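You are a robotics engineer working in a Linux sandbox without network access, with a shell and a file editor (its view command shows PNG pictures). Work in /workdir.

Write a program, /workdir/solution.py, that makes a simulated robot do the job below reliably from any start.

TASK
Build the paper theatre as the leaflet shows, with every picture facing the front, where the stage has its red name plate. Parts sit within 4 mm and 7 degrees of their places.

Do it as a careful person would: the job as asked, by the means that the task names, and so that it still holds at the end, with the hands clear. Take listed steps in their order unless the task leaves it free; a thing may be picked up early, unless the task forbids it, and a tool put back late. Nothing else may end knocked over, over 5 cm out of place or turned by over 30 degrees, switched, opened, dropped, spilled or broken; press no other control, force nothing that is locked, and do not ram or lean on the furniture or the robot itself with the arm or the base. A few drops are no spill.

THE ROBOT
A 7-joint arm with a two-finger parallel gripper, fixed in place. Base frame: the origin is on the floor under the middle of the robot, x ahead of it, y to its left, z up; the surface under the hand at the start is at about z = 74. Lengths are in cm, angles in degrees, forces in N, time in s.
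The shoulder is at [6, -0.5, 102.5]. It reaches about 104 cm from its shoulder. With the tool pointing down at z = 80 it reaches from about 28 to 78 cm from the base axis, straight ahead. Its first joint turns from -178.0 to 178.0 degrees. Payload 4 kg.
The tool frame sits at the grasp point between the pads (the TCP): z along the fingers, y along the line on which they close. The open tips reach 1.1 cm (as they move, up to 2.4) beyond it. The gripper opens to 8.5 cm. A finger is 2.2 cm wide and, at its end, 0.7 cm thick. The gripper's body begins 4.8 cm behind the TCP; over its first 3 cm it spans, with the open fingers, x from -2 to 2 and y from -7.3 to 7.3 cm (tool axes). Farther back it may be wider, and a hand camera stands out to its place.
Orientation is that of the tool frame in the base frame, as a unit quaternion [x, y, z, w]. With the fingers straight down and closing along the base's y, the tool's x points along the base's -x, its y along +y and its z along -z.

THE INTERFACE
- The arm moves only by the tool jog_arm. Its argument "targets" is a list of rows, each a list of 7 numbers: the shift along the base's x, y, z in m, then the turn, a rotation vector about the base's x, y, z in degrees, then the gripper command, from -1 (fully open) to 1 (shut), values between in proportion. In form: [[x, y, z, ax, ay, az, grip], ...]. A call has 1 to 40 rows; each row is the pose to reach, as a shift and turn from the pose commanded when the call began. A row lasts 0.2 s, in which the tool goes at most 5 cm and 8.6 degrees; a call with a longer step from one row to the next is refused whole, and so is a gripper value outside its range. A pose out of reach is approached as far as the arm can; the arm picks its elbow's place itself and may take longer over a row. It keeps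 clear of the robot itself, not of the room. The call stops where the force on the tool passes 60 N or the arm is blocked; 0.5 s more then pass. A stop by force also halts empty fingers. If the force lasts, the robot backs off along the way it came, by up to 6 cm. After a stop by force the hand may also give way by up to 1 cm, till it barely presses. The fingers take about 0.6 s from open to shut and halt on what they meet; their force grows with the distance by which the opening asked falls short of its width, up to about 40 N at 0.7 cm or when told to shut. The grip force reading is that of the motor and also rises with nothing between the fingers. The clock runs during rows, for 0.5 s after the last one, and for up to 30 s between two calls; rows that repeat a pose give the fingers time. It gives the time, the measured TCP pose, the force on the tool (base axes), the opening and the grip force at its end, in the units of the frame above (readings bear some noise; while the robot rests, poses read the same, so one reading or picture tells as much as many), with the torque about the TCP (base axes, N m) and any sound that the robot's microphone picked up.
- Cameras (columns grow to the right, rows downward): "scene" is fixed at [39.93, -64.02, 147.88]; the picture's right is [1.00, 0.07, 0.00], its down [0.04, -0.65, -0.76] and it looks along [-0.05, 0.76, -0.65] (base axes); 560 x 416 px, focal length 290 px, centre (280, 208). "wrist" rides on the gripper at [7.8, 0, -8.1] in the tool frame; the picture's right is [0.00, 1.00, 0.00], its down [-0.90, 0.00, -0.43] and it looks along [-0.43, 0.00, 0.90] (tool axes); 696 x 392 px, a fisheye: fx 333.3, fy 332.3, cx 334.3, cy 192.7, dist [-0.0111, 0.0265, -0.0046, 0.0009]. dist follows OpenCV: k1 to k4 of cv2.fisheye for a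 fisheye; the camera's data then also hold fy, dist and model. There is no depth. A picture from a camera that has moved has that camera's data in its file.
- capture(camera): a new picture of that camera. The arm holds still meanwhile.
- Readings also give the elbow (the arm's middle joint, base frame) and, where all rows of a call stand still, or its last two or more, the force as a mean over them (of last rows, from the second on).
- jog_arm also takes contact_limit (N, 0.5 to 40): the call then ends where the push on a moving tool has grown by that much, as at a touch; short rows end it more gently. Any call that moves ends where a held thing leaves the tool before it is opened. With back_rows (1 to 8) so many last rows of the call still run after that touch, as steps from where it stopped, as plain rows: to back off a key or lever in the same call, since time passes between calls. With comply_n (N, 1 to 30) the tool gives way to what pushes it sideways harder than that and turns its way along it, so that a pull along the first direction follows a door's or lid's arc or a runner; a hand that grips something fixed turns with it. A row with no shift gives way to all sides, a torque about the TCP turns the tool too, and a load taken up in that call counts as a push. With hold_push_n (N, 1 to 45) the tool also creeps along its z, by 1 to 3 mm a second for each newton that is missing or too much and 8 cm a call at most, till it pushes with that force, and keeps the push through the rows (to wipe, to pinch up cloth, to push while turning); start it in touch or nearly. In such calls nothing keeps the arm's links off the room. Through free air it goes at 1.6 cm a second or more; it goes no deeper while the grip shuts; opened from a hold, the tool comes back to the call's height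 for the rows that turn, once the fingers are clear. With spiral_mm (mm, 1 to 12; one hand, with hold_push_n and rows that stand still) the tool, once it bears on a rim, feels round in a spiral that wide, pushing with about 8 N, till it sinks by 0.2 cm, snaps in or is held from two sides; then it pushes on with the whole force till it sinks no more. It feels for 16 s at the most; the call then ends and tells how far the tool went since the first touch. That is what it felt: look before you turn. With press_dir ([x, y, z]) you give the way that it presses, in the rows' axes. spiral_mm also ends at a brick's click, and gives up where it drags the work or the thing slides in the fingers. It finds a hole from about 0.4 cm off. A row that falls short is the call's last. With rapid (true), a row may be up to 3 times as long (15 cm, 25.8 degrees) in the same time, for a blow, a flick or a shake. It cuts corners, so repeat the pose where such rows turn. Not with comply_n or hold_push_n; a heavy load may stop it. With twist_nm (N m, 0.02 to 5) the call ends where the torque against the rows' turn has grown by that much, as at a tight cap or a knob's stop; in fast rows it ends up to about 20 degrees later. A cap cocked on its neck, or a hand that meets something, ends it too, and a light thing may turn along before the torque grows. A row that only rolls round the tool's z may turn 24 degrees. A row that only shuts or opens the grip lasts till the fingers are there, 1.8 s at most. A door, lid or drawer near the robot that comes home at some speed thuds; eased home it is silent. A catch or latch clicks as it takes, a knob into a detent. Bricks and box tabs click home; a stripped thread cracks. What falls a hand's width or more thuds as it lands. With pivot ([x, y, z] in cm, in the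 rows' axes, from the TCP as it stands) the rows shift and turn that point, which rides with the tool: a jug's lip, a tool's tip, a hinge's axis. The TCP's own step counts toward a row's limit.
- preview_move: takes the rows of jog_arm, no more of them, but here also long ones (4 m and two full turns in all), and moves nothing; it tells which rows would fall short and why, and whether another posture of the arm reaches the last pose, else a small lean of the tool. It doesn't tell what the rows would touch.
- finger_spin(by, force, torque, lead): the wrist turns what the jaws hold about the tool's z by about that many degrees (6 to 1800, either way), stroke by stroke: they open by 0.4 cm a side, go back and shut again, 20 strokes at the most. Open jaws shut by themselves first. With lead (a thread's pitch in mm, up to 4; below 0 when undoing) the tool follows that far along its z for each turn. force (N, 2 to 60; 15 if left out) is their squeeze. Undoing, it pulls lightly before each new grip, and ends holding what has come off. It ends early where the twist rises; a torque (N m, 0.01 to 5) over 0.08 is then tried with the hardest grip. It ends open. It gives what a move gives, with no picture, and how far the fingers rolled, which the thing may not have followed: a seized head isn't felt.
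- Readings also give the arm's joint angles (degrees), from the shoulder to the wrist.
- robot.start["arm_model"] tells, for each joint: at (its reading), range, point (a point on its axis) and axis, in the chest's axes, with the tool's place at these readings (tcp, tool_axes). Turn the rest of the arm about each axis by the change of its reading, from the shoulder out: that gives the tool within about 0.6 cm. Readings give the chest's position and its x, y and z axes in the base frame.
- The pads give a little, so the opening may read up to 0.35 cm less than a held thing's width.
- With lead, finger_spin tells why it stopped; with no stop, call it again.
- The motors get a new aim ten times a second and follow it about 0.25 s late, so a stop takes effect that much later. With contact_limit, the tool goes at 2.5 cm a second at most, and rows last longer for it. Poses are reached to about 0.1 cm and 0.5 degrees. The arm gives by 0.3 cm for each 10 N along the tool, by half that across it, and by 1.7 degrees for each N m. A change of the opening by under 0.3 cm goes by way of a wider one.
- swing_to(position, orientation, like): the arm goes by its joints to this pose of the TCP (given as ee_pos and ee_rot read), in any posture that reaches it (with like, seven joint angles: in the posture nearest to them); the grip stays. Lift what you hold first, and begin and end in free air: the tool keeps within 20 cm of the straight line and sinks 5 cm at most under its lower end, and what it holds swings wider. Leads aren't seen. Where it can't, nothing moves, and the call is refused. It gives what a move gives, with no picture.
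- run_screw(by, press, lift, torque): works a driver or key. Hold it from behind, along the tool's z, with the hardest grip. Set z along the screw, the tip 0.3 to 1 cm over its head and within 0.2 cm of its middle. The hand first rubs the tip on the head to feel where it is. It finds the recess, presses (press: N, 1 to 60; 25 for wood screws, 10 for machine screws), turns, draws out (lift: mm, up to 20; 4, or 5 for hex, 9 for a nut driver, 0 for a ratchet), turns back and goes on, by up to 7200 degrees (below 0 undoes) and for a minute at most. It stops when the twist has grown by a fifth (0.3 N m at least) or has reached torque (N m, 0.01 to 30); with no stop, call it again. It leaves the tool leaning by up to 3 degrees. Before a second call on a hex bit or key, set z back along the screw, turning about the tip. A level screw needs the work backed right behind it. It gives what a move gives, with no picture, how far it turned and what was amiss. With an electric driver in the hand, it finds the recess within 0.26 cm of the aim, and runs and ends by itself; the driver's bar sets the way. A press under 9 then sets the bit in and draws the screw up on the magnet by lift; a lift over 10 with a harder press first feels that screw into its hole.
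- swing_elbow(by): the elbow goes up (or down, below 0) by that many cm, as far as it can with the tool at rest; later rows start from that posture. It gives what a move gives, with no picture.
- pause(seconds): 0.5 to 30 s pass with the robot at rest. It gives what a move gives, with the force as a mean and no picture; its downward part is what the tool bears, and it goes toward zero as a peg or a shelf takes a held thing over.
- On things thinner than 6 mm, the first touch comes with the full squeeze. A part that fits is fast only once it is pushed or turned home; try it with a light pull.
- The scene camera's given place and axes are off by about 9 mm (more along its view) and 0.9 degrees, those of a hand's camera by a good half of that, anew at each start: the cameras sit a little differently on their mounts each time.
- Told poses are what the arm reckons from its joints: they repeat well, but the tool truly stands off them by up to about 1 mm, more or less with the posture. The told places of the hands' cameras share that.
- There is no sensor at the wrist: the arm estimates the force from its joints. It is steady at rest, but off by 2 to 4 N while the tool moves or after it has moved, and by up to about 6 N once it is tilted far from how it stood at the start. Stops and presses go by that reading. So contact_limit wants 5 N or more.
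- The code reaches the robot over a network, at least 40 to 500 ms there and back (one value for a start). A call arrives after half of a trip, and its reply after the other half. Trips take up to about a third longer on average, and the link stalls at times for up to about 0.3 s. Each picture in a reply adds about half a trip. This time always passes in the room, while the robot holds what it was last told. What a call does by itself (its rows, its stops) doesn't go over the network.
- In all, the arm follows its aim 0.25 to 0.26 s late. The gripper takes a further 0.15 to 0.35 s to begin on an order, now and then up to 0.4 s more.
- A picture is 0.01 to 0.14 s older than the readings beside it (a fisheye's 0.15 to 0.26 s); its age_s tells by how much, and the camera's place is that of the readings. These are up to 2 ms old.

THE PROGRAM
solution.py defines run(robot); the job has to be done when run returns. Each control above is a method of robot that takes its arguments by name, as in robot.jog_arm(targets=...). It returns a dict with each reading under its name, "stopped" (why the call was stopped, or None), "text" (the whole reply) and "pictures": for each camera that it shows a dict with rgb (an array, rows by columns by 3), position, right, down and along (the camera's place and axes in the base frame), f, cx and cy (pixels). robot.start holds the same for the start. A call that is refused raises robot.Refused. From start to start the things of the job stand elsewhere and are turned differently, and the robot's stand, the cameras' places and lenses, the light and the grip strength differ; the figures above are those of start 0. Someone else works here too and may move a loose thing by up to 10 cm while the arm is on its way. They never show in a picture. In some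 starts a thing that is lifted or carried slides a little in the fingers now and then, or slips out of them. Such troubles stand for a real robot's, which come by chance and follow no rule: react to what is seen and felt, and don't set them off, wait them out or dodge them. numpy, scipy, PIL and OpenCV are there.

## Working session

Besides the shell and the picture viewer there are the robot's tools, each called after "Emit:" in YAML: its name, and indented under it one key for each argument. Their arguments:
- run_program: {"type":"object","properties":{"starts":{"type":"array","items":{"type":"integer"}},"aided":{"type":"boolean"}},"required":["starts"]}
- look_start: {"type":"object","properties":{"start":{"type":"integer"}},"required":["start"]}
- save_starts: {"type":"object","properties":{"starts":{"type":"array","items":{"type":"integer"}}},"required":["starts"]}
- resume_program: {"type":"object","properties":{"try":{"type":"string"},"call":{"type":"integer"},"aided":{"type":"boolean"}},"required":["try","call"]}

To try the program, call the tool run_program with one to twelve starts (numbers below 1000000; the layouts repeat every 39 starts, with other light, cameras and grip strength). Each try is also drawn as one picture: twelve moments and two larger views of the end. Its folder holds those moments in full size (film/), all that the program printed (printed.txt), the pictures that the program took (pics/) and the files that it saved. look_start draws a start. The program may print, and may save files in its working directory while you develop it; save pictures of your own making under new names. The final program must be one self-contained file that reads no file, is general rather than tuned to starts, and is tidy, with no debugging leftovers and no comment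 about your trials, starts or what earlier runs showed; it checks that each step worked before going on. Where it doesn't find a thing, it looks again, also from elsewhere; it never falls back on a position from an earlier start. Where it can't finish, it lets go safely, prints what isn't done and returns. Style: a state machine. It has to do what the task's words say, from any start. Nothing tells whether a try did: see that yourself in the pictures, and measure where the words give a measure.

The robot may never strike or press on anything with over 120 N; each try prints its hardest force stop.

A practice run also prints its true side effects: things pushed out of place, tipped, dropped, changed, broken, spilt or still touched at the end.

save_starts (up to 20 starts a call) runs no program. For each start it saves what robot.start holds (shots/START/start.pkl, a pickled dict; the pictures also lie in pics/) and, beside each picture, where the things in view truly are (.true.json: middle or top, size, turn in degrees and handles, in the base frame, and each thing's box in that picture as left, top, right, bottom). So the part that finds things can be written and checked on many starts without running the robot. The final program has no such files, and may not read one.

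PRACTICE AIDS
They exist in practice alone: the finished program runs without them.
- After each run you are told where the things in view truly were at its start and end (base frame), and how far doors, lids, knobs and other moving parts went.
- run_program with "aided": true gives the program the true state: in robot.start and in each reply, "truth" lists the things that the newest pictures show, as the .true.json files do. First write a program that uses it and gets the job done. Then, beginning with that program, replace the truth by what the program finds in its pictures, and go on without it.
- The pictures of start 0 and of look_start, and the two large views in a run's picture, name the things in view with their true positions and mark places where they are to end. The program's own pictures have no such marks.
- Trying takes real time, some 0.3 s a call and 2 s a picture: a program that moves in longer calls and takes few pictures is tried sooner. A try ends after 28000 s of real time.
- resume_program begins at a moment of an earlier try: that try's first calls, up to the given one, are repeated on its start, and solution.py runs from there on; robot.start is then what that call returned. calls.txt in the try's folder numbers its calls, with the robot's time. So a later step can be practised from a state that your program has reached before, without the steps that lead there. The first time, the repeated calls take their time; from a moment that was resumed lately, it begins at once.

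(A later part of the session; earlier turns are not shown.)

View /workdir/v/a.png

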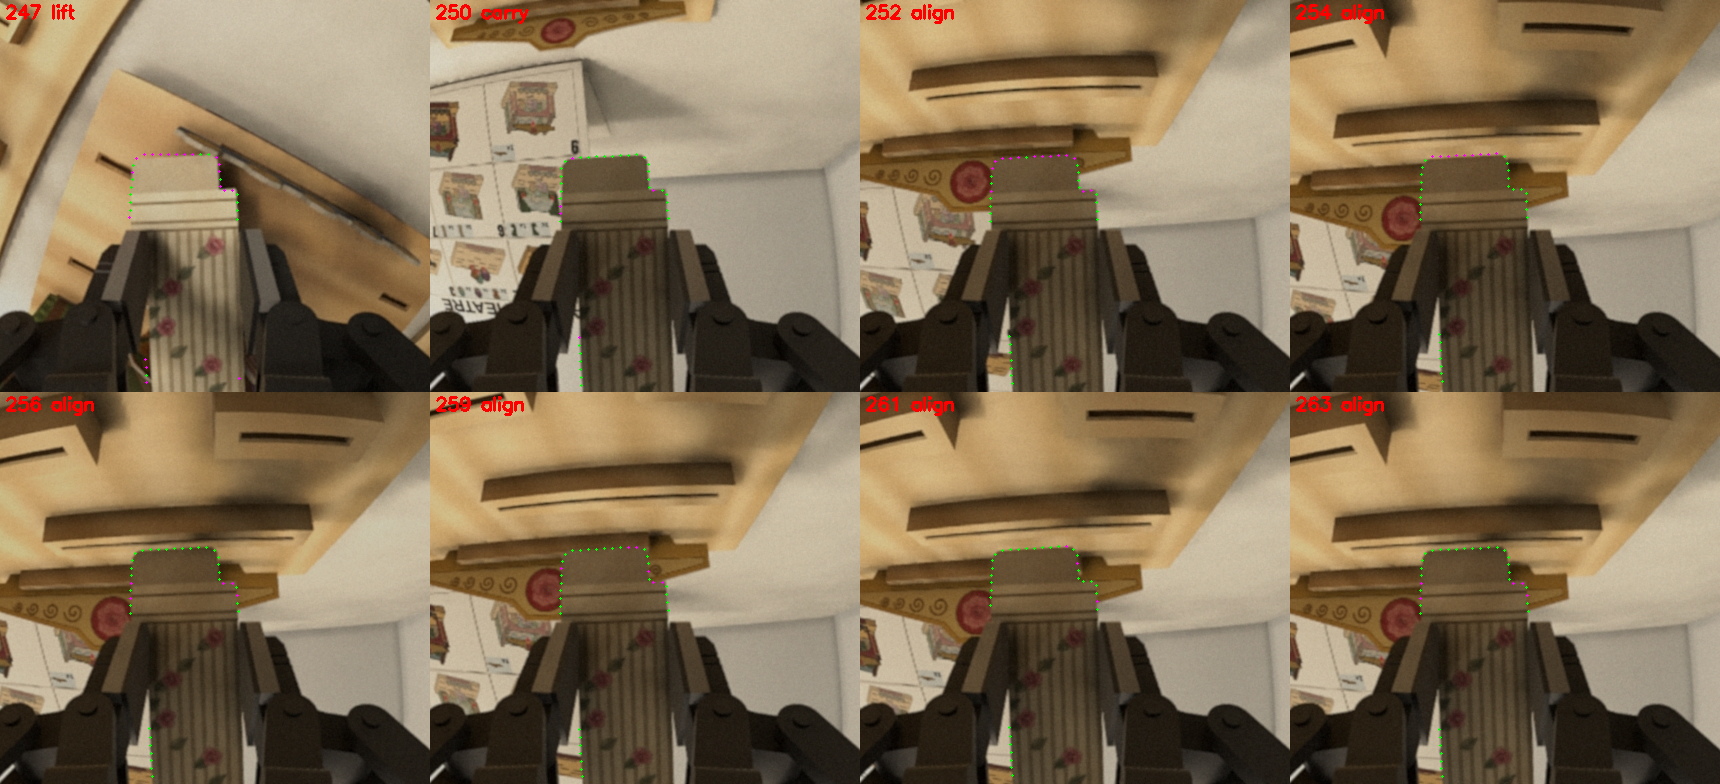

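```bash
cd /workdir && ls && wc -l src/*.py && cat build.sh
```

```text
__pycache__
auto.py
beams.pkl
build.sh
cal.pkl
cards_rect.pkl
dev.py
drops.py
ed.py
ed1.py
ed2.py
ed3.py
ed4.py
ex1.py
ex2.py
ex3.py
ex4.py
ex5.py
ex6.py
ex7.py
ex8.py
ex9.py
explib.py
geo.py
leaf.pkl
pics
rings.py
rs.sh
runs
shots
solution.py
src
src_v1
src_v2
src_v3
src_v4
src_v5
src_v6
src_v7
start0
strays.pkl
sub.py
t1.py
t10.py
t11.py
t12.py
t13.py
t14.py
t15.py
t16.py
t17.py
t18.py
t19.py
t2.py
t20.py
t21.py
t22.py
t23.py
t24.py
t25.py
t26.py
t27.py
t28.py
t29.py
t3.py
t30.py
t31.py
t32.py
t33.py
t34.py
t35.py
t36.py
t37.py
t38.py
t39.py
t4.py
t40.py
t41.py
t42.py
t43.py
t44.py
t45.py
t46.py
t47.py
t48.py
t49.py
t5.py
t50.py
t51.py
t52.py
t53.py
t54.py
t55.py
t56.py
t57.py
t58.py
t59.py
t6.py
t60.py
t7.py
t8.py
t9.py
t_cal.py
t_cards.py
t_hold.py
tools_view.py
v
z_dev.py
    65 src/a_core.py
   353 src/b_kit.py
   305 src/c_vision.py
   189 src/d_arm.py
   215 src/e_find.py
   224 src/e_stray.py
   266 src/f_plan.py
   137 src/f_stray.py
   570 src/g_job.py
  2324 total
#!/bin/bash
# usage: build.sh [extra files]  -> solution.py
cd /workdir && cat src/[a-y]_*.py "$@" > solution.py && python3 -m py_compile solution.py
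```

```bash
cd /workdir && cat src/a_core.py src/b_kit.py src/d_arm.py
```

```text
from collections import Counter
from functools import cache
from itertools import chain, product

import cv2
import numpy as np
from scipy.ndimage import gaussian_filter1d, maximum_filter1d, uniform_filter1d
from scipy.spatial import cKDTree
from scipy.spatial.transform import Rotation

# ------------------------------------------------------------------ poses
# A pose is a 4 x 4 matrix.  Lengths are in cm, angles in degrees.


def pose(shift=(0, 0, 0), turn=(0, 0, 0)):
    """The pose with this shift and this rotation vector."""
    T = np.eye(4)
    T[:3, :3] = cv2.Rodrigues(np.radians(np.asarray(turn, float)))[0]
    T[:3, 3] = shift
    return T


def flat(x, y, z, yaw):
    return pose((x, y, z), (0, 0, yaw))


def inv(T):
    out = np.eye(4)
    out[:3, :3] = T[:3, :3].T
    out[:3, 3] = -T[:3, :3].T @ T[:3, 3]
    return out


def at(T, points):
    return np.asarray(points, float) @ T[:3, :3].T + T[:3, 3]


def turn_of(T):
    return Rotation.from_matrix(T[:3, :3]).as_rotvec(degrees=True)


def yaw_of(T):
    return float(np.degrees(np.arctan2(T[1, 0], T[0, 0])))


def wrap(angle):
    return (angle + 180) % 360 - 180


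def heading(angle):
    return np.array([np.cos(np.radians(angle)), np.sin(np.radians(angle))])


def unit(v):
    v = np.asarray(v, float)
    return v / (np.linalg.norm(v, axis=-1, keepdims=True) + 1e-12)


def bilinear(image, uv):
    """The image's values at these pixel places, for any shape of uv."""
    spots = np.asarray(uv, np.float32).reshape(-1, 2)
    count = len(spots)
    spots = np.pad(spots, ((0, -count % 512 + 512), (0, 0))).reshape(-1, 512, 2)
    values = cv2.remap(image, spots, None, cv2.INTER_LINEAR, borderMode=cv2.BORDER_REPLICATE)
    return values.reshape(-1, *image.shape[2:])[:count].reshape(np.shape(uv)[:-1] + image.shape[2:])


# ------------------------------------------------------------------ shapes


class Prism:
    """An outline in the x-z plane, drawn out along y and set at `place` in its owner's frame."""

    CELL = 0.05
    RIM = 2.0

    def __init__(self, outline, thickness, place=None):
        outline = np.array(outline, float)
        ahead = np.roll(outline, -1, 0)
        if np.sum(outline[:, 0] * ahead[:, 1] - ahead[:, 0] * outline[:, 1]) < 0:
            outline = outline[::-1]
        self.outline = outline
        self.place = np.eye(4) if place is None else place
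        self.low = np.insert(outline.min(0), 1, -thickness / 2)
        self.high = np.insert(outline.max(0), 1, thickness / 2)
        self.corners = np.array(list(product(*zip(self.low, self.high))))
        self.field = None if len(outline) == 4 else self._field()

    def _cells(self, xz):
        return (xz - self.low[::2] + self.RIM) / self.CELL

    def _field(self):
        columns, rows = np.ceil(self._cells(self.high[::2] + self.RIM)).astype(int) + 1
        mask = np.zeros((rows, columns), np.uint8)
        cv2.fillPoly(mask, [np.round(self._cells(self.outline) * 16).astype(np.int32)], 1, shift=4)
        outside, inside = (cv2.distanceTransform(m, cv2.DIST_L2, 5) for m in (1 - mask, mask))
        return (outside - inside) * self.CELL

    def inplane(self, points):
        """Signed distance of points from the outline, seen along y."""
        return bilinear(self.field, self._cells(points[..., ::2]))

    def distance(self, points):
        """Signed distance of points, given in the prism's own frame."""
        gaps = np.maximum(self.low - points, points - self.high)
        if self.field is not None:
            beyond = np.linalg.norm(np.maximum(gaps[..., ::2], 0), axis=-1)
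            inplane = self.inplane(points)
            gaps = np.stack([np.where(beyond > 0, np.maximum(inplane, beyond), inplane), gaps[..., 1]], -1)
        return np.linalg.norm(np.maximum(gaps, 0), axis=-1) + np.minimum(gaps.max(-1), 0)

    def blocks(self, eye, points, margin):
        """Which of the sight lines from the eye to the points pass through the prism."""
        span = points - eye
        span = np.where(np.abs(span) < 1e-9, 1e-9, span)
        a, b = (self.low - margin - eye) / span, (self.high + margin - eye) / span
        enter = np.maximum(np.minimum(a, b).max(1), 0)
        leave = np.minimum(np.maximum(a, b).min(1), 1 - (0.3 + 2 * margin) / np.linalg.norm(span, axis=1))
        hit = enter < leave
        if self.field is not None and hit.any():
            steps = enter[hit, None] + (leave - enter)[hit, None] * np.linspace(0, 1, 7)
            probes = eye + steps[..., None] * span[hit, None]
            hit[hit] = (self.inplane(probes) < margin).any(1)
        return hit

    def edges(self, step, faces_only=False):
        """Sample points of the edges, as rows for `line`."""
        rows = []
        corners = np.insert(self.outline, 1, 0, axis=1)
        sides = np.roll(corners, -1, 0) - corners
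        normals = unit(np.cross((0, -1, 0), -sides))
        for i, (corner, side, normal) in enumerate(zip(corners, sides, normals)):
            for y in (self.low[1], self.high[1]):
                start, face = corner + (0, y, 0), (0, np.sign(y), 0)
                rows.append(line(start, start + side, step, face, face if faces_only else normal))
            if not faces_only and np.cross(sides[i - 1], side)[1] < 0:
                rows.append(line(corner + (0, self.low[1], 0), corner + (0, self.high[1], 0), step,
                                 normal, normals[i - 1]))
        return shifted(self.place, np.concatenate(rows))


def box(x, y, z):
    """A block that spans these three ranges."""
    outline = [(x[0], z[0]), (x[1], z[0]), (x[1], z[1]), (x[0], z[1])]
    return Prism(outline, abs(y[1] - y[0]), pose((0, (y[0] + y[1]) / 2, 0)))


def line(start, end, step, face=(0, 0, 1), other_face=(0, 0, 1), groove=False):
    """Samples of an edge.  Each holds its place, its direction, the normals of the two faces
    that meet there, and whether it is a dark groove rather than a step in colour."""
    start, end = np.array(start, float), np.array(end, float)
    count = int(round(np.linalg.norm(end - start) / step))
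    rows = np.zeros((count, 5, 3))
    rows[:, 0] = start + (end - start) * (np.arange(count)[:, None] + 0.5) / max(count, 1)
    rows[:, 1], rows[:, 2], rows[:, 3], rows[:, 4] = unit(end - start), face, other_face, groove
    return rows


def shifted(T, edges):
    out = edges.copy()
    out[:, :4] = edges[:, :4] @ T[:3, :3].T
    out[:, 0] += T[:3, 3]
    return out


class Thing:
    """A rigid thing.  It stands in the room, or rides on a carrier (a board, the stage, the hand)."""

    def __init__(self, name, solids, edges):
        self.name, self.solids, self.edges = name, solids, edges
        self.carrier = None
        self.local = None

    @property
    def pose(self):
        if self.local is None or self.carrier is None:
            return self.local
        base = self.carrier.pose
        return None if base is None else base @ self.local

    def put(self, T, carrier=None):
        self.carrier = carrier
        self.local = T if carrier is None else inv(carrier.pose) @ T

    def placed_solids(self):
        return [(solid, self.pose @ solid.place) for solid in self.solids]


def top_of(thing):
    return at(thing.pose, thing.solids[0].corners)[:, 2].max()


def displacement(thing, T, other):
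    """How far the thing's corners move, at the most, from one pose to the other."""
    return np.linalg.norm(at(T, thing.solids[0].corners) - at(other, thing.solids[0].corners), axis=1).max()


# ------------------------------------------------------------------ the kit
# Stage, boards and cards share their axes: x to the right as seen from the front, y to the
# back, z up.  A card's origin is the middle of its tab's lower edge.  A beam's origin is its
# middle, and its x runs from the end with the crest's slot to the far end.

TABLE_Z = 74.0
STAGE_SIZE = (20.8, 16.8, 2.6)
BOARD_SIZE = (24.0, 26.0, 0.8)
HOLDER_HEIGHT = 1.1
CARD_THICKNESS = 0.2
TAB = 1.4
WING_TOP = 12.4
BEAM_SIZE = (14.2, 1.2, 2.2)
BEAM_NOTCHES = (-5.7, 0.1, 2.9, 5.7)
BEAM_SLOT = -4.3
NOTCH_DEPTH = 1.0
SLOT_DEPTH = 0.85
CREST_TAB = 0.6
BEAM_X, BEAM_Y = 8.2, 1.3
LEAFLET_SIZE = (42.0, 30.6)
LEAFLET_SLOPE = 60.0
LEAFLET_PICTURES = [(-15.2, 22.2, 4.4), (-5.1, 21.8, 4.2), (5.1, 21.8, 4.4), (15.4, 22.2, 2.8), (-15.2, 13.3, 2.8),
                    (-5.1, 13.4, 3.0), (5.1, 13.3, 3.2), (15.3, 13.0, 2.8), (-15.2, 4.7, 2.9), (-2.6, 4.8, 3.6),
                    (12.7, 5.0, 4.3)]


def mirrored(half):
    return half + [(-x, z) for x, z in half[::-1] if x]


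def tab_side(half_width):
    return [(half_width - 0.25, 0), (half_width, 0.25), (half_width, TAB)]


def tabbed(body, half_width):
    """The outline of a body, given from its right shoulder round to its left one, with its tab."""
    return tab_side(half_width) + body + [(-x, z) for x, z in tab_side(half_width)[::-1]]


def flipped(outline):
    return [(-x, z) for x, z in outline]


def top_with_beam_seats(half_width):
    return [(half_width, 12.8), (9.15, 12.8), (8.9, WING_TOP), (7.5, WING_TOP), (7.25, 12.8)]


FOUNTAIN = tabbed(mirrored([(2.03, TAB), (2.03, 2.5), (1.9, 2.65), (1.88, 3.9), (1.7, 4.9), (1.35, 5.8),
                            (0.95, 6.45), (0.5, 6.78), (0, 6.88)]), 1.2)
ARMCHAIR = tabbed(mirrored([(1.72, TAB), (1.8, 2.25), (1.72, 2.65), (1.95, 3.15), (2.05, 4.05), (1.9, 4.5),
                            (1.52, 4.7), (1.48, 5.35), (1.2, 5.95), (0.65, 6.3), (0, 6.4)]), 1.2)
URN = tabbed(mirrored([(1.7, TAB), (1.7, 1.88), (0.6, 1.88), (0.5, 2.1), (1.1, 2.65), (1.35, 3.9), (1.7, 4.45),
                       (1.8, 5.05), (1.6, 5.65), (1.1, 6.1), (0.5, 6.3), (0, 6.35)]), 1.2)
DANCER = tabbed([(1.7, TAB), (1.7, 1.88), (0.3, 1.88), (0.3, 2.4), (1.25, 3.1), (1.2, 3.5), (0.95, 3.8)]
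                + mirrored([(1.6, 4.05), (1.8, 4.45), (1.55, 4.85), (0.55, 5.15), (0.6, 5.9), (1.15, 6.65),
                            (0.6, 7.65), (0.3, 7.8)])
                + [(-0.45, 3.7), (-0.45, 1.88), (-1.7, 1.88), (-1.7, TAB)], 1.2)
LAMPS = [(x + 0.92 * np.cos(a), 2.83 + 0.92 * np.sin(a))
         for x in (5.4, 2.7, 0, -2.7, -5.4) for a in np.linspace(0.05, np.pi - 0.05, 6)]
FOOTLIGHTS = tabbed([(6.6, TAB), (6.6, 2.88)] + LAMPS + [(-6.6, 2.88), (-6.6, TAB)], 4.5)
BACKDROP = tabbed(mirrored([(9.5, TAB)] + top_with_beam_seats(9.5)), 6.0)
TREE = tabbed([(1.6, TAB), (2.05, 2.0), (2.2, 2.7), (1.95, 3.4), (1.4, 3.85), (0.7, 3.98), (-0.2, 3.6), (-0.2, 5.8),
               (0.4, 6.1), (0.7, 6.7), (0.65, 7.25), (1.5, 7.7), (1.85, 8.5), (1.8, 9.25), (2.6, 9.75),
               (2.95, 10.7), (2.7, 11.65), (2.1, 12.2), (1.4, WING_TOP), (-2.22, WING_TOP), (-2.22, TAB)], 1.6)
COLUMN = tabbed([(1.62, TAB), (1.62, 2.8), (1.02, 2.8), (1.02, 10.2), (1.82, 11.2), (1.82, WING_TOP),
                 (-2.2, WING_TOP), (-2.2, TAB)], 1.6)
ARCH = mirrored([(3.0, 10.65), (5.5, 9.35), (6.8, 7.1), (6.8, TAB), (7.1, TAB), (7.1, 0.25), (7.35, 0), (9.05, 0),
                 (9.3, 0.25), (9.3, TAB), (9.8, TAB)] + top_with_beam_seats(9.8))
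CREST = mirrored([(7.25, 0), (7.58, CREST_TAB), (9.4, CREST_TAB), (9.4, 2.1), (2.2, 3.8), (1.25, 4.8)])

# In the leaflet's order: name, outline, board, place on the board, length of its holder,
# place on the stage, and the middle and length of each of its slots there.
FIGURES, SCENERY = "figure board", "scenery board"
CARD_TABLE = [
    ("fountain", FOUNTAIN, FIGURES, (-1.0, -8.5), 3.6, (0.0, 4.2), [(0, 2.4)]),
    ("armchair", ARMCHAIR, FIGURES, (-7.4, -8.5), 3.6, (-2.6, 1.4), [(0, 2.4)]),
    ("flower urn", URN, FIGURES, (-1.0, -2.5), 3.6, (2.6, 1.4), [(0, 2.4)]),
    ("footlights", FOOTLIGHTS, FIGURES, (-4.2, 3.5), 10.2, (0.0, -7.2), [(0, 9.0)]),
    ("dancer", DANCER, FIGURES, (-7.4, -2.5), 3.6, (0.0, -1.6), [(0, 2.4)]),
    ("backdrop", BACKDROP, SCENERY, (0.0, 10.2), 13.2, (0.0, 7.0), [(0, 12.0)]),
    ("left tree", TREE, SCENERY, (-5.5, -3.4), 4.4, (-7.2, 4.2), [(0, 3.2)]),
    ("right tree", flipped(TREE), SCENERY, (5.5, -3.4), 4.4, (7.2, 4.2), [(0, 3.2)]),
    ("left column", COLUMN, SCENERY, (-5.5, -10.2), 4.4, (-7.2, 1.4), [(0, 3.2)]),
    ("right column", flipped(COLUMN), SCENERY, (5.5, -10.2), 4.4, (7.2, 1.4), [(0, 3.2)]),
    ("arch", ARCH, SCENERY, (0.0, 3.4), 19.8, (0.0, -4.4), [(-8.2, 2.2), (8.2, 2.2)]),
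    ("crest", CREST, FIGURES, (0.0, 10.0), 12.0, (0.0, BEAM_Y + BEAM_SLOT), []),
]
BEAM_Z = STAGE_SIZE[2] - TAB + WING_TOP - NOTCH_DEPTH + BEAM_SIZE[2] / 2


def slab(size):
    return box((-size[0] / 2, size[0] / 2), (-size[1] / 2, size[1] / 2), (0, size[2]))


class Slot:
    """A slot that holds a card upright.  `floor` is the pose of the middle of its floor on its carrier."""

    def __init__(self, x, y, top, length, depth):
        self.floor, self.length, self.depth = pose((x, y, top - depth)), length + 0.1, depth
        self.groove = line((x - length / 2 + 0.2, y, top - 0.12), (x + length / 2 - 0.2, y, top - 0.12), 0.4, groove=True)


def make_card(name, outline, board, rack, holder, seat, tabs):
    solid = Prism(outline, CARD_THICKNESS)
    edges = solid.edges(0.45, faces_only=True)
    card = Thing(name, [solid], edges[edges[:, 0, 2] > TAB + 0.05])
    card.outline = solid.edges(0.3, faces_only=True)
    card.faces = [pose((0, side * CARD_THICKNESS / 2, 0), (-90 * side, 0, 0)) for side in (-1, 1)]
    card.symmetric = np.allclose(sorted(solid.outline[:, 0]), sorted(-solid.outline[:, 0]))
    grid = np.array(list(product(np.arange(-10, 10, 0.25), [0], np.arange(0, 13, 0.25))))
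    card.spots = grid[solid.inplane(grid) < -0.2]
    card.board = board
    card.rack = pose((*rack, BOARD_SIZE[2]))
    card.holder = box((rack[0] - holder / 2, rack[0] + holder / 2), (rack[1] - 0.81, rack[1] + 0.81),
                      (BOARD_SIZE[2], BOARD_SIZE[2] + HOLDER_HEIGHT))
    card.rack_slots = [Slot(rack[0] + x, rack[1], BOARD_SIZE[2] + HOLDER_HEIGHT, length, HOLDER_HEIGHT)
                       for x, length in tabs or [(0, holder)]]
    card.seat_slots = [Slot(seat[0] + x, seat[1], STAGE_SIZE[2], length, TAB) for x, length in tabs]
    card.seat = pose((*seat, STAGE_SIZE[2] - TAB if tabs else BEAM_Z + BEAM_SIZE[2] / 2 - SLOT_DEPTH - CREST_TAB))
    card.seat_depth = TAB if tabs else SLOT_DEPTH
    return card


def make_beam(name):
    end, side, top = np.array(BEAM_SIZE) / 2
    block = box((-end, end), (-side, side), (-top, top))
    edges = block.edges(0.1)
    beam = Thing(name, [block], edges[(np.abs(edges[:, 1, 0]) < 0.5) | (np.arange(len(edges)) % 4 == 0)])
    cuts = [(x, -1, NOTCH_DEPTH) for x in BEAM_NOTCHES] + [(BEAM_SLOT, 1, SLOT_DEPTH)]
    grooves = [line((x, y * side, z * (top - 0.3)), (x, y * side, z * (top - depth + 0.1)), 0.1, (0, y, 0), (0, y, 0), True)
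               for x, z, depth in cuts for y in (-1, 1)]
    grooves += [line((x, 0.2 - side, z * (top - 0.1)), (x, side - 0.2, z * (top - 0.1)), 0.1, (0, 0, z), (0, 0, z), True)
                for x, z, depth in cuts]
    beam.grooves, beam.slot = np.concatenate(grooves), grooves[-1]
    beam.outline = block.edges(0.3)
    beam.faces = [pose((0, 0, top)), pose((0, -side, 0), (90, 0, 0))]
    return beam


def make_leaflet(margin=1.2):
    """The leaflet with a margin round it.  Its origin is the middle of its lower edge, on the table."""
    width, height = LEAFLET_SIZE
    side = width / 2 + margin
    outline = [(-side, 0), (side, 0), (side, height + margin), (-side, height + margin)]
    return Thing("leaflet", [Prism(outline, 2 * margin, pose(turn=(LEAFLET_SLOPE - 90, 0, 0)))], None)


class World:
    """What the robot believes about the things of the job."""

    def __init__(self):
        self.cards = [make_card(*row) for row in CARD_TABLE]
        self.card = {card.name: card for card in self.cards}
        self.crest = self.card["crest"]
        self.stage = Thing("stage", [slab(STAGE_SIZE)], slab(STAGE_SIZE).edges(0.4))
        self.boards = {}
        for name in (FIGURES, SCENERY):
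            own = [card for card in self.cards if card.board == name]
            solids = [slab(BOARD_SIZE)] + [card.holder for card in own]
            board = self.boards[name] = Thing(name, solids, np.concatenate([s.edges(0.6) for s in solids]))
            for card in own:
                card.board = card.carrier = board
                card.local = card.rack
        self.beams = [make_beam("first beam"), make_beam("second beam")]
        self.leaflet = make_leaflet()
        self.table = Thing("table", [], None)
        self.table.put(np.eye(4))
        self.slabs, self.parts = [self.stage, *self.boards.values()], self.cards + self.beams
        self.things = [*self.slabs, *self.parts, self.leaflet]

    def slots(self):
        """Every slot, with its carrier and the card that it is meant for."""
        return [(slot, carrier, card) for card in self.cards
                for carrier, slots in ((self.stage, card.seat_slots), (card.board, card.rack_slots)) for slot in slots]

    def solids(self, but=()):
        return [pair for thing in self.things if thing.pose is not None and thing not in but
                for pair in thing.placed_solids()]

    def riders(self, thing):
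        return [other for other in self.things if other.carrier is thing]

    def hiders(self, thing):
        """A function that gives all solids as they would stand with this thing at a pose."""
        riders = self.riders(thing)
        others = self.solids(but=[thing, *riders])
        own = [(solid, solid.place) for solid in thing.solids]
        own += [(solid, rider.local @ solid.place) for rider in riders for solid in rider.solids]
        return lambda T: others + [(solid, T @ place) for solid, place in own]

    def edges(self, thing):
        """The edges that show where the stage or a board is, in its own frame.  The stage's cards may lean."""
        rows = np.concatenate([thing.edges] + [shifted(rider.local, rider.edges) for rider in self.riders(thing)])
        if thing is not self.stage:
            return rows
        grooves = [slot.groove for card in self.cards if card.carrier is not thing for slot in card.seat_slots]
        return np.concatenate([rows[rows[:, 0, 2] < STAGE_SIZE[2] + 2.0], *grooves])


# ------------------------------------------------------------------ the hand

FULL_OPENING = 8.53


def tip_reach(opening):
    """How far the finger tips stand beyond the TCP."""
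    return np.sqrt(5.715 ** 2 - (opening / 2 - 0.52) ** 2) - 3.28


PALM = ((-2.0, 2.0), (-4.0, 4.0), (-9.0, -4.8))
WRIST_BLOCKS = [((-4.2, 4.2), (-4.2, 4.2), (-24.0, -8.0)), ((3.0, 10.0), (-2.0, 2.0), (-12.0, -7.0)),
                ((3.0, 8.8), (-4.8, 4.8), (-18.0, -13.0)), ((-6.2, -3.0), (-2.0, 2.0), (-13.0, -8.0))]


def finger_blocks(opening):
    """Both fingers with their links, as blocks in the tool frame: ranges of x, y and z."""
    half, tip = opening / 2, tip_reach(opening)
    knuckles = np.linspace((half + 2.55, tip - 5.1), (5.55 + 0.08 * opening, -6.3 - 0.28 * opening), 4)
    blocks = [((-1.1, 1.1), (half, half + 0.7), (tip - 1.2, tip)), ((-1.1, 1.1), (half, half + 1.25), (tip - 4.6, tip - 0.9))]
    blocks += [((-1.9, 1.9), (y - 2.5, y + 0.7), (z - 1.3, z + 0.7)) for y, z in knuckles]
    return blocks + [(x, (-y[1], -y[0]), z) for x, y, z in blocks]


# ------------------------------------------------------------------ the arm

DOWN = pose(turn=(0, 180, 0))
SHOULDER = np.array([5.96, -0.54, 102.48])
WRIST_BACK = 30.95
UPPER_ARM, FOREARM = 42.07, 31.44
REACH = 72.9


def tool_pose(place, yaw, lean=(0, 0)):
    """The tool pointing down, turned by yaw, with its tip then swung toward the level vector `lean`."""
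    return pose(place, (lean[1], -lean[0], 0)) @ pose(turn=(0, 0, yaw)) @ DOWN


def lean_and_yaw(T):
    level = T[:2, 2]
    lean = unit(level) * np.degrees(np.arctan2(np.linalg.norm(level), -T[2, 2]))
    return lean, yaw_of(pose(turn=(-lean[1], lean[0], 0)) @ T @ DOWN)


def raised(T, height):
    return pose((0, 0, height)) @ T


def wrist_of(T):
    """The wrist's place as seen from the shoulder."""
    return T[:3, 3] - WRIST_BACK * T[:3, 2] - SHOULDER


def bearing(T):
    x, y, _ = wrist_of(T)
    return float(np.degrees(np.arctan2(y, x)))


def joints_for(T):
    """The joint angles that reach this pose with the elbow up."""
    wrist = wrist_of(T)
    span = min(np.linalg.norm(wrist), UPPER_ARM + FOREARM - 1e-3)
    corner = lambda a, b, opposite: np.degrees(np.arccos(np.clip((a * a + b * b - opposite ** 2) / (2 * a * b), -1, 1)))
    shoulder = np.degrees(np.arctan2(np.hypot(*wrist[:2]), wrist[2])) - corner(UPPER_ARM, span, FOREARM)
    elbow = 180 - corner(UPPER_ARM, FOREARM, span)
    R = (inv(pose(turn=(0, 0, bearing(T))) @ pose(turn=(0, shoulder + elbow, 0))) @ T)[:3, :3]
    twist, bend, roll = np.degrees([np.arctan2(R[1, 2], R[0, 2]), np.arccos(np.clip(R[2, 2], -1, 1)),
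                                    np.arctan2(R[2, 1], -R[2, 0])])
    return [float(angle) for angle in (bearing(T), shoulder, 0, elbow, -twist, bend, wrap(180 - roll))]


def strain(T):
    """How awkward this pose is for the arm; infinite where it is out of reach."""
    _, _, _, elbow, twist, bend, roll = joints_for(T)
    total = 0.0
    for value, easy, limit in ((np.linalg.norm(wrist_of(T)), 69.5, REACH), (elbow, 125, 140), (bend, 100, 113),
                               (-bend, -35, -14), (abs(twist), 60, 110), (abs(roll), 145, 169)):
        if value > limit:
            return np.inf
        total += 2 * (max(value - easy, 0) / (limit - easy)) ** 2
    return total


def within_reach(T, spare=0.0):
    """This pose with the tool leant outward as far as the arm needs it to be."""
    outward = unit(T[:2, 3] - SHOULDER[:2])
    for _ in range(60):
        if np.linalg.norm(wrist_of(T)) <= REACH + 0.2 - spare and joints_for(T)[5] <= 114 - 5 * spare:
            break
        T = pose(T[:3, 3], (0.75 * outward[1], -0.75 * outward[0], 0)) @ pose(-T[:3, 3]) @ T
    return T


def plumb_line(T, height):
    """Poses from this one straight up to a height of the TCP."""
    rise = height - T[2, 3]
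    parts = np.linspace(0, rise, int(rise / 4.4) + 2)[1:] if rise > 0 else []
    return [within_reach(raised(T, part), min(part / 15, 0.7)) for part in parts]


def turned_like(T, place):
    """The tool pointing down at a place, with the yaw that it has at T or the nearest that the last joint allows."""
    level = tool_pose(place, lean_and_yaw(T)[1])
    roll = joints_for(T)[6] + wrap(joints_for(level)[6] - joints_for(T)[6])
    return level @ pose(turn=(0, 0, roll - np.clip(roll, -160, 160)))


class Blocked(Exception):
    """The arm met something, or fell short of its goal."""


class Slipped(Exception):
    """The held thing has left the fingers."""


class Arm:
    """Moves the tool between poses and keeps the last readings."""

    DEAD_BAND = 0.45

    def __init__(self, robot):
        self.robot, self.reading = robot, robot.start
        self.grip = -1.0
        self.least_width = 0.0
        self.mount = told_mount()

    @property
    def pose(self):
        T = pose(self.reading["ee_pos"])
        T[:3, :3] = Rotation.from_quat(self.reading["ee_rot"]).as_matrix()
        return T

    @property
    def width(self):
        return self.reading["width"]

    def take(self, reading):
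        """Keeps a reply, and checks that what was held is still there."""
        self.reading = reading
        if self.least_width and self.width < self.least_width:
            self.least_width = 0.0
            raise Slipped()

    def look(self):
        picture = self.robot.capture(camera="wrist")["pictures"]["wrist"]
        tool = self.pose
        tool[:3, :3] = told_tool_axes(picture)
        return View(picture, tool, self.width, self.mount)

    def path(self, goals, step, turn_step):
        """Poses on the way through the goals, rolling the way round that the last joint allows."""
        poses, here = [], self.pose
        for goal in goals:
            (lean, yaw), (new_lean, new_yaw) = lean_and_yaw(here), lean_and_yaw(goal)
            turn = wrap(new_yaw - yaw)
            if abs(turn) > 12 or np.linalg.norm(goal[:3, 3] - here[:3, 3]) > 8:
                roll = joints_for(goal)[6] - joints_for(here)[6] + wrap(bearing(goal) - bearing(here))
                turn = roll + wrap(turn - roll)
            shift, sway = goal[:3, 3] - here[:3, 3], new_lean - lean
            swept = np.hypot(turn, np.linalg.norm(sway)) * (1 + np.linalg.norm([lean, new_lean], axis=1).max() / 250)
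            count = int(np.ceil(max(np.linalg.norm(shift) / step, swept / turn_step, 1e-3)))
            poses += [tool_pose(here[:3, 3] + share * shift, yaw + share * turn, lean + share * sway)
                      for share in np.arange(1, count + 1) / count]
            here = goal
        return poses

    def jog(self, poses, **options):
        """Runs through these poses and tells whether nothing stopped the tool."""
        origin = self.pose
        for first in range(0, len(poses), 40):
            part = poses[first:first + 40]
            rows = [[*((T[:3, 3] - origin[:3, 3]) / 100).tolist(), *turn_of(T @ inv(origin)).tolist(), self.grip] for T in part]
            self.take(self.robot.jog_arm(targets=rows, **options))
            origin = part[-1]
            if self.reading["stopped"]:
                return False
            if np.linalg.norm(self.pose[:3, 3] - origin[:3, 3]) > 1.5:
                raise Blocked()
        return True

    def move(self, *goals, step=4.5):
        """Goes through the goals in free air, and comes to rest."""
        poses = self.path(goals, step, 8.0)
        if not self.jog(poses + poses[-1:] * 2):
            raise Blocked()

    def feel(self, *goals, limit=10.0, step=0.5):
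        """Goes slowly through the goals, and tells whether it got there without a touch."""
        poses = self.path(goals, step, 4.0)
        return self.jog(poses + poses[-1:], contact_limit=limit)

    def followable(self, goal, point):
        """The goal without a turn too small for the joints to follow, but with this point of the tool in its place."""
        if np.linalg.norm(turn_of(goal @ inv(self.pose))) < self.DEAD_BAND:
            return pose(at(goal, point) - at(self.pose, point)) @ self.pose
        return goal

    def set_fingers(self, *openings):
        """Brings the fingers to these openings, one after the other."""
        rows = [[0.0] * 6 + [float(1 - 2 * min(opening / FULL_OPENING, 1))] for opening in openings]
        self.grip = rows[-1][6]
        self.take(self.robot.jog_arm(targets=rows))

    def swing(self, T):
        """Goes to a pose in free air, into the posture with the elbow up."""
        self.take(self.robot.swing_to(position=T[:3, 3].tolist(), like=joints_for(T),
                                      orientation=Rotation.from_matrix(T[:3, :3]).as_quat().tolist()))

    def lift_elbow(self):
        if abs(self.reading["joint angles"][2]) > 30:
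            self.take(self.robot.swing_elbow(by=15.0))
```

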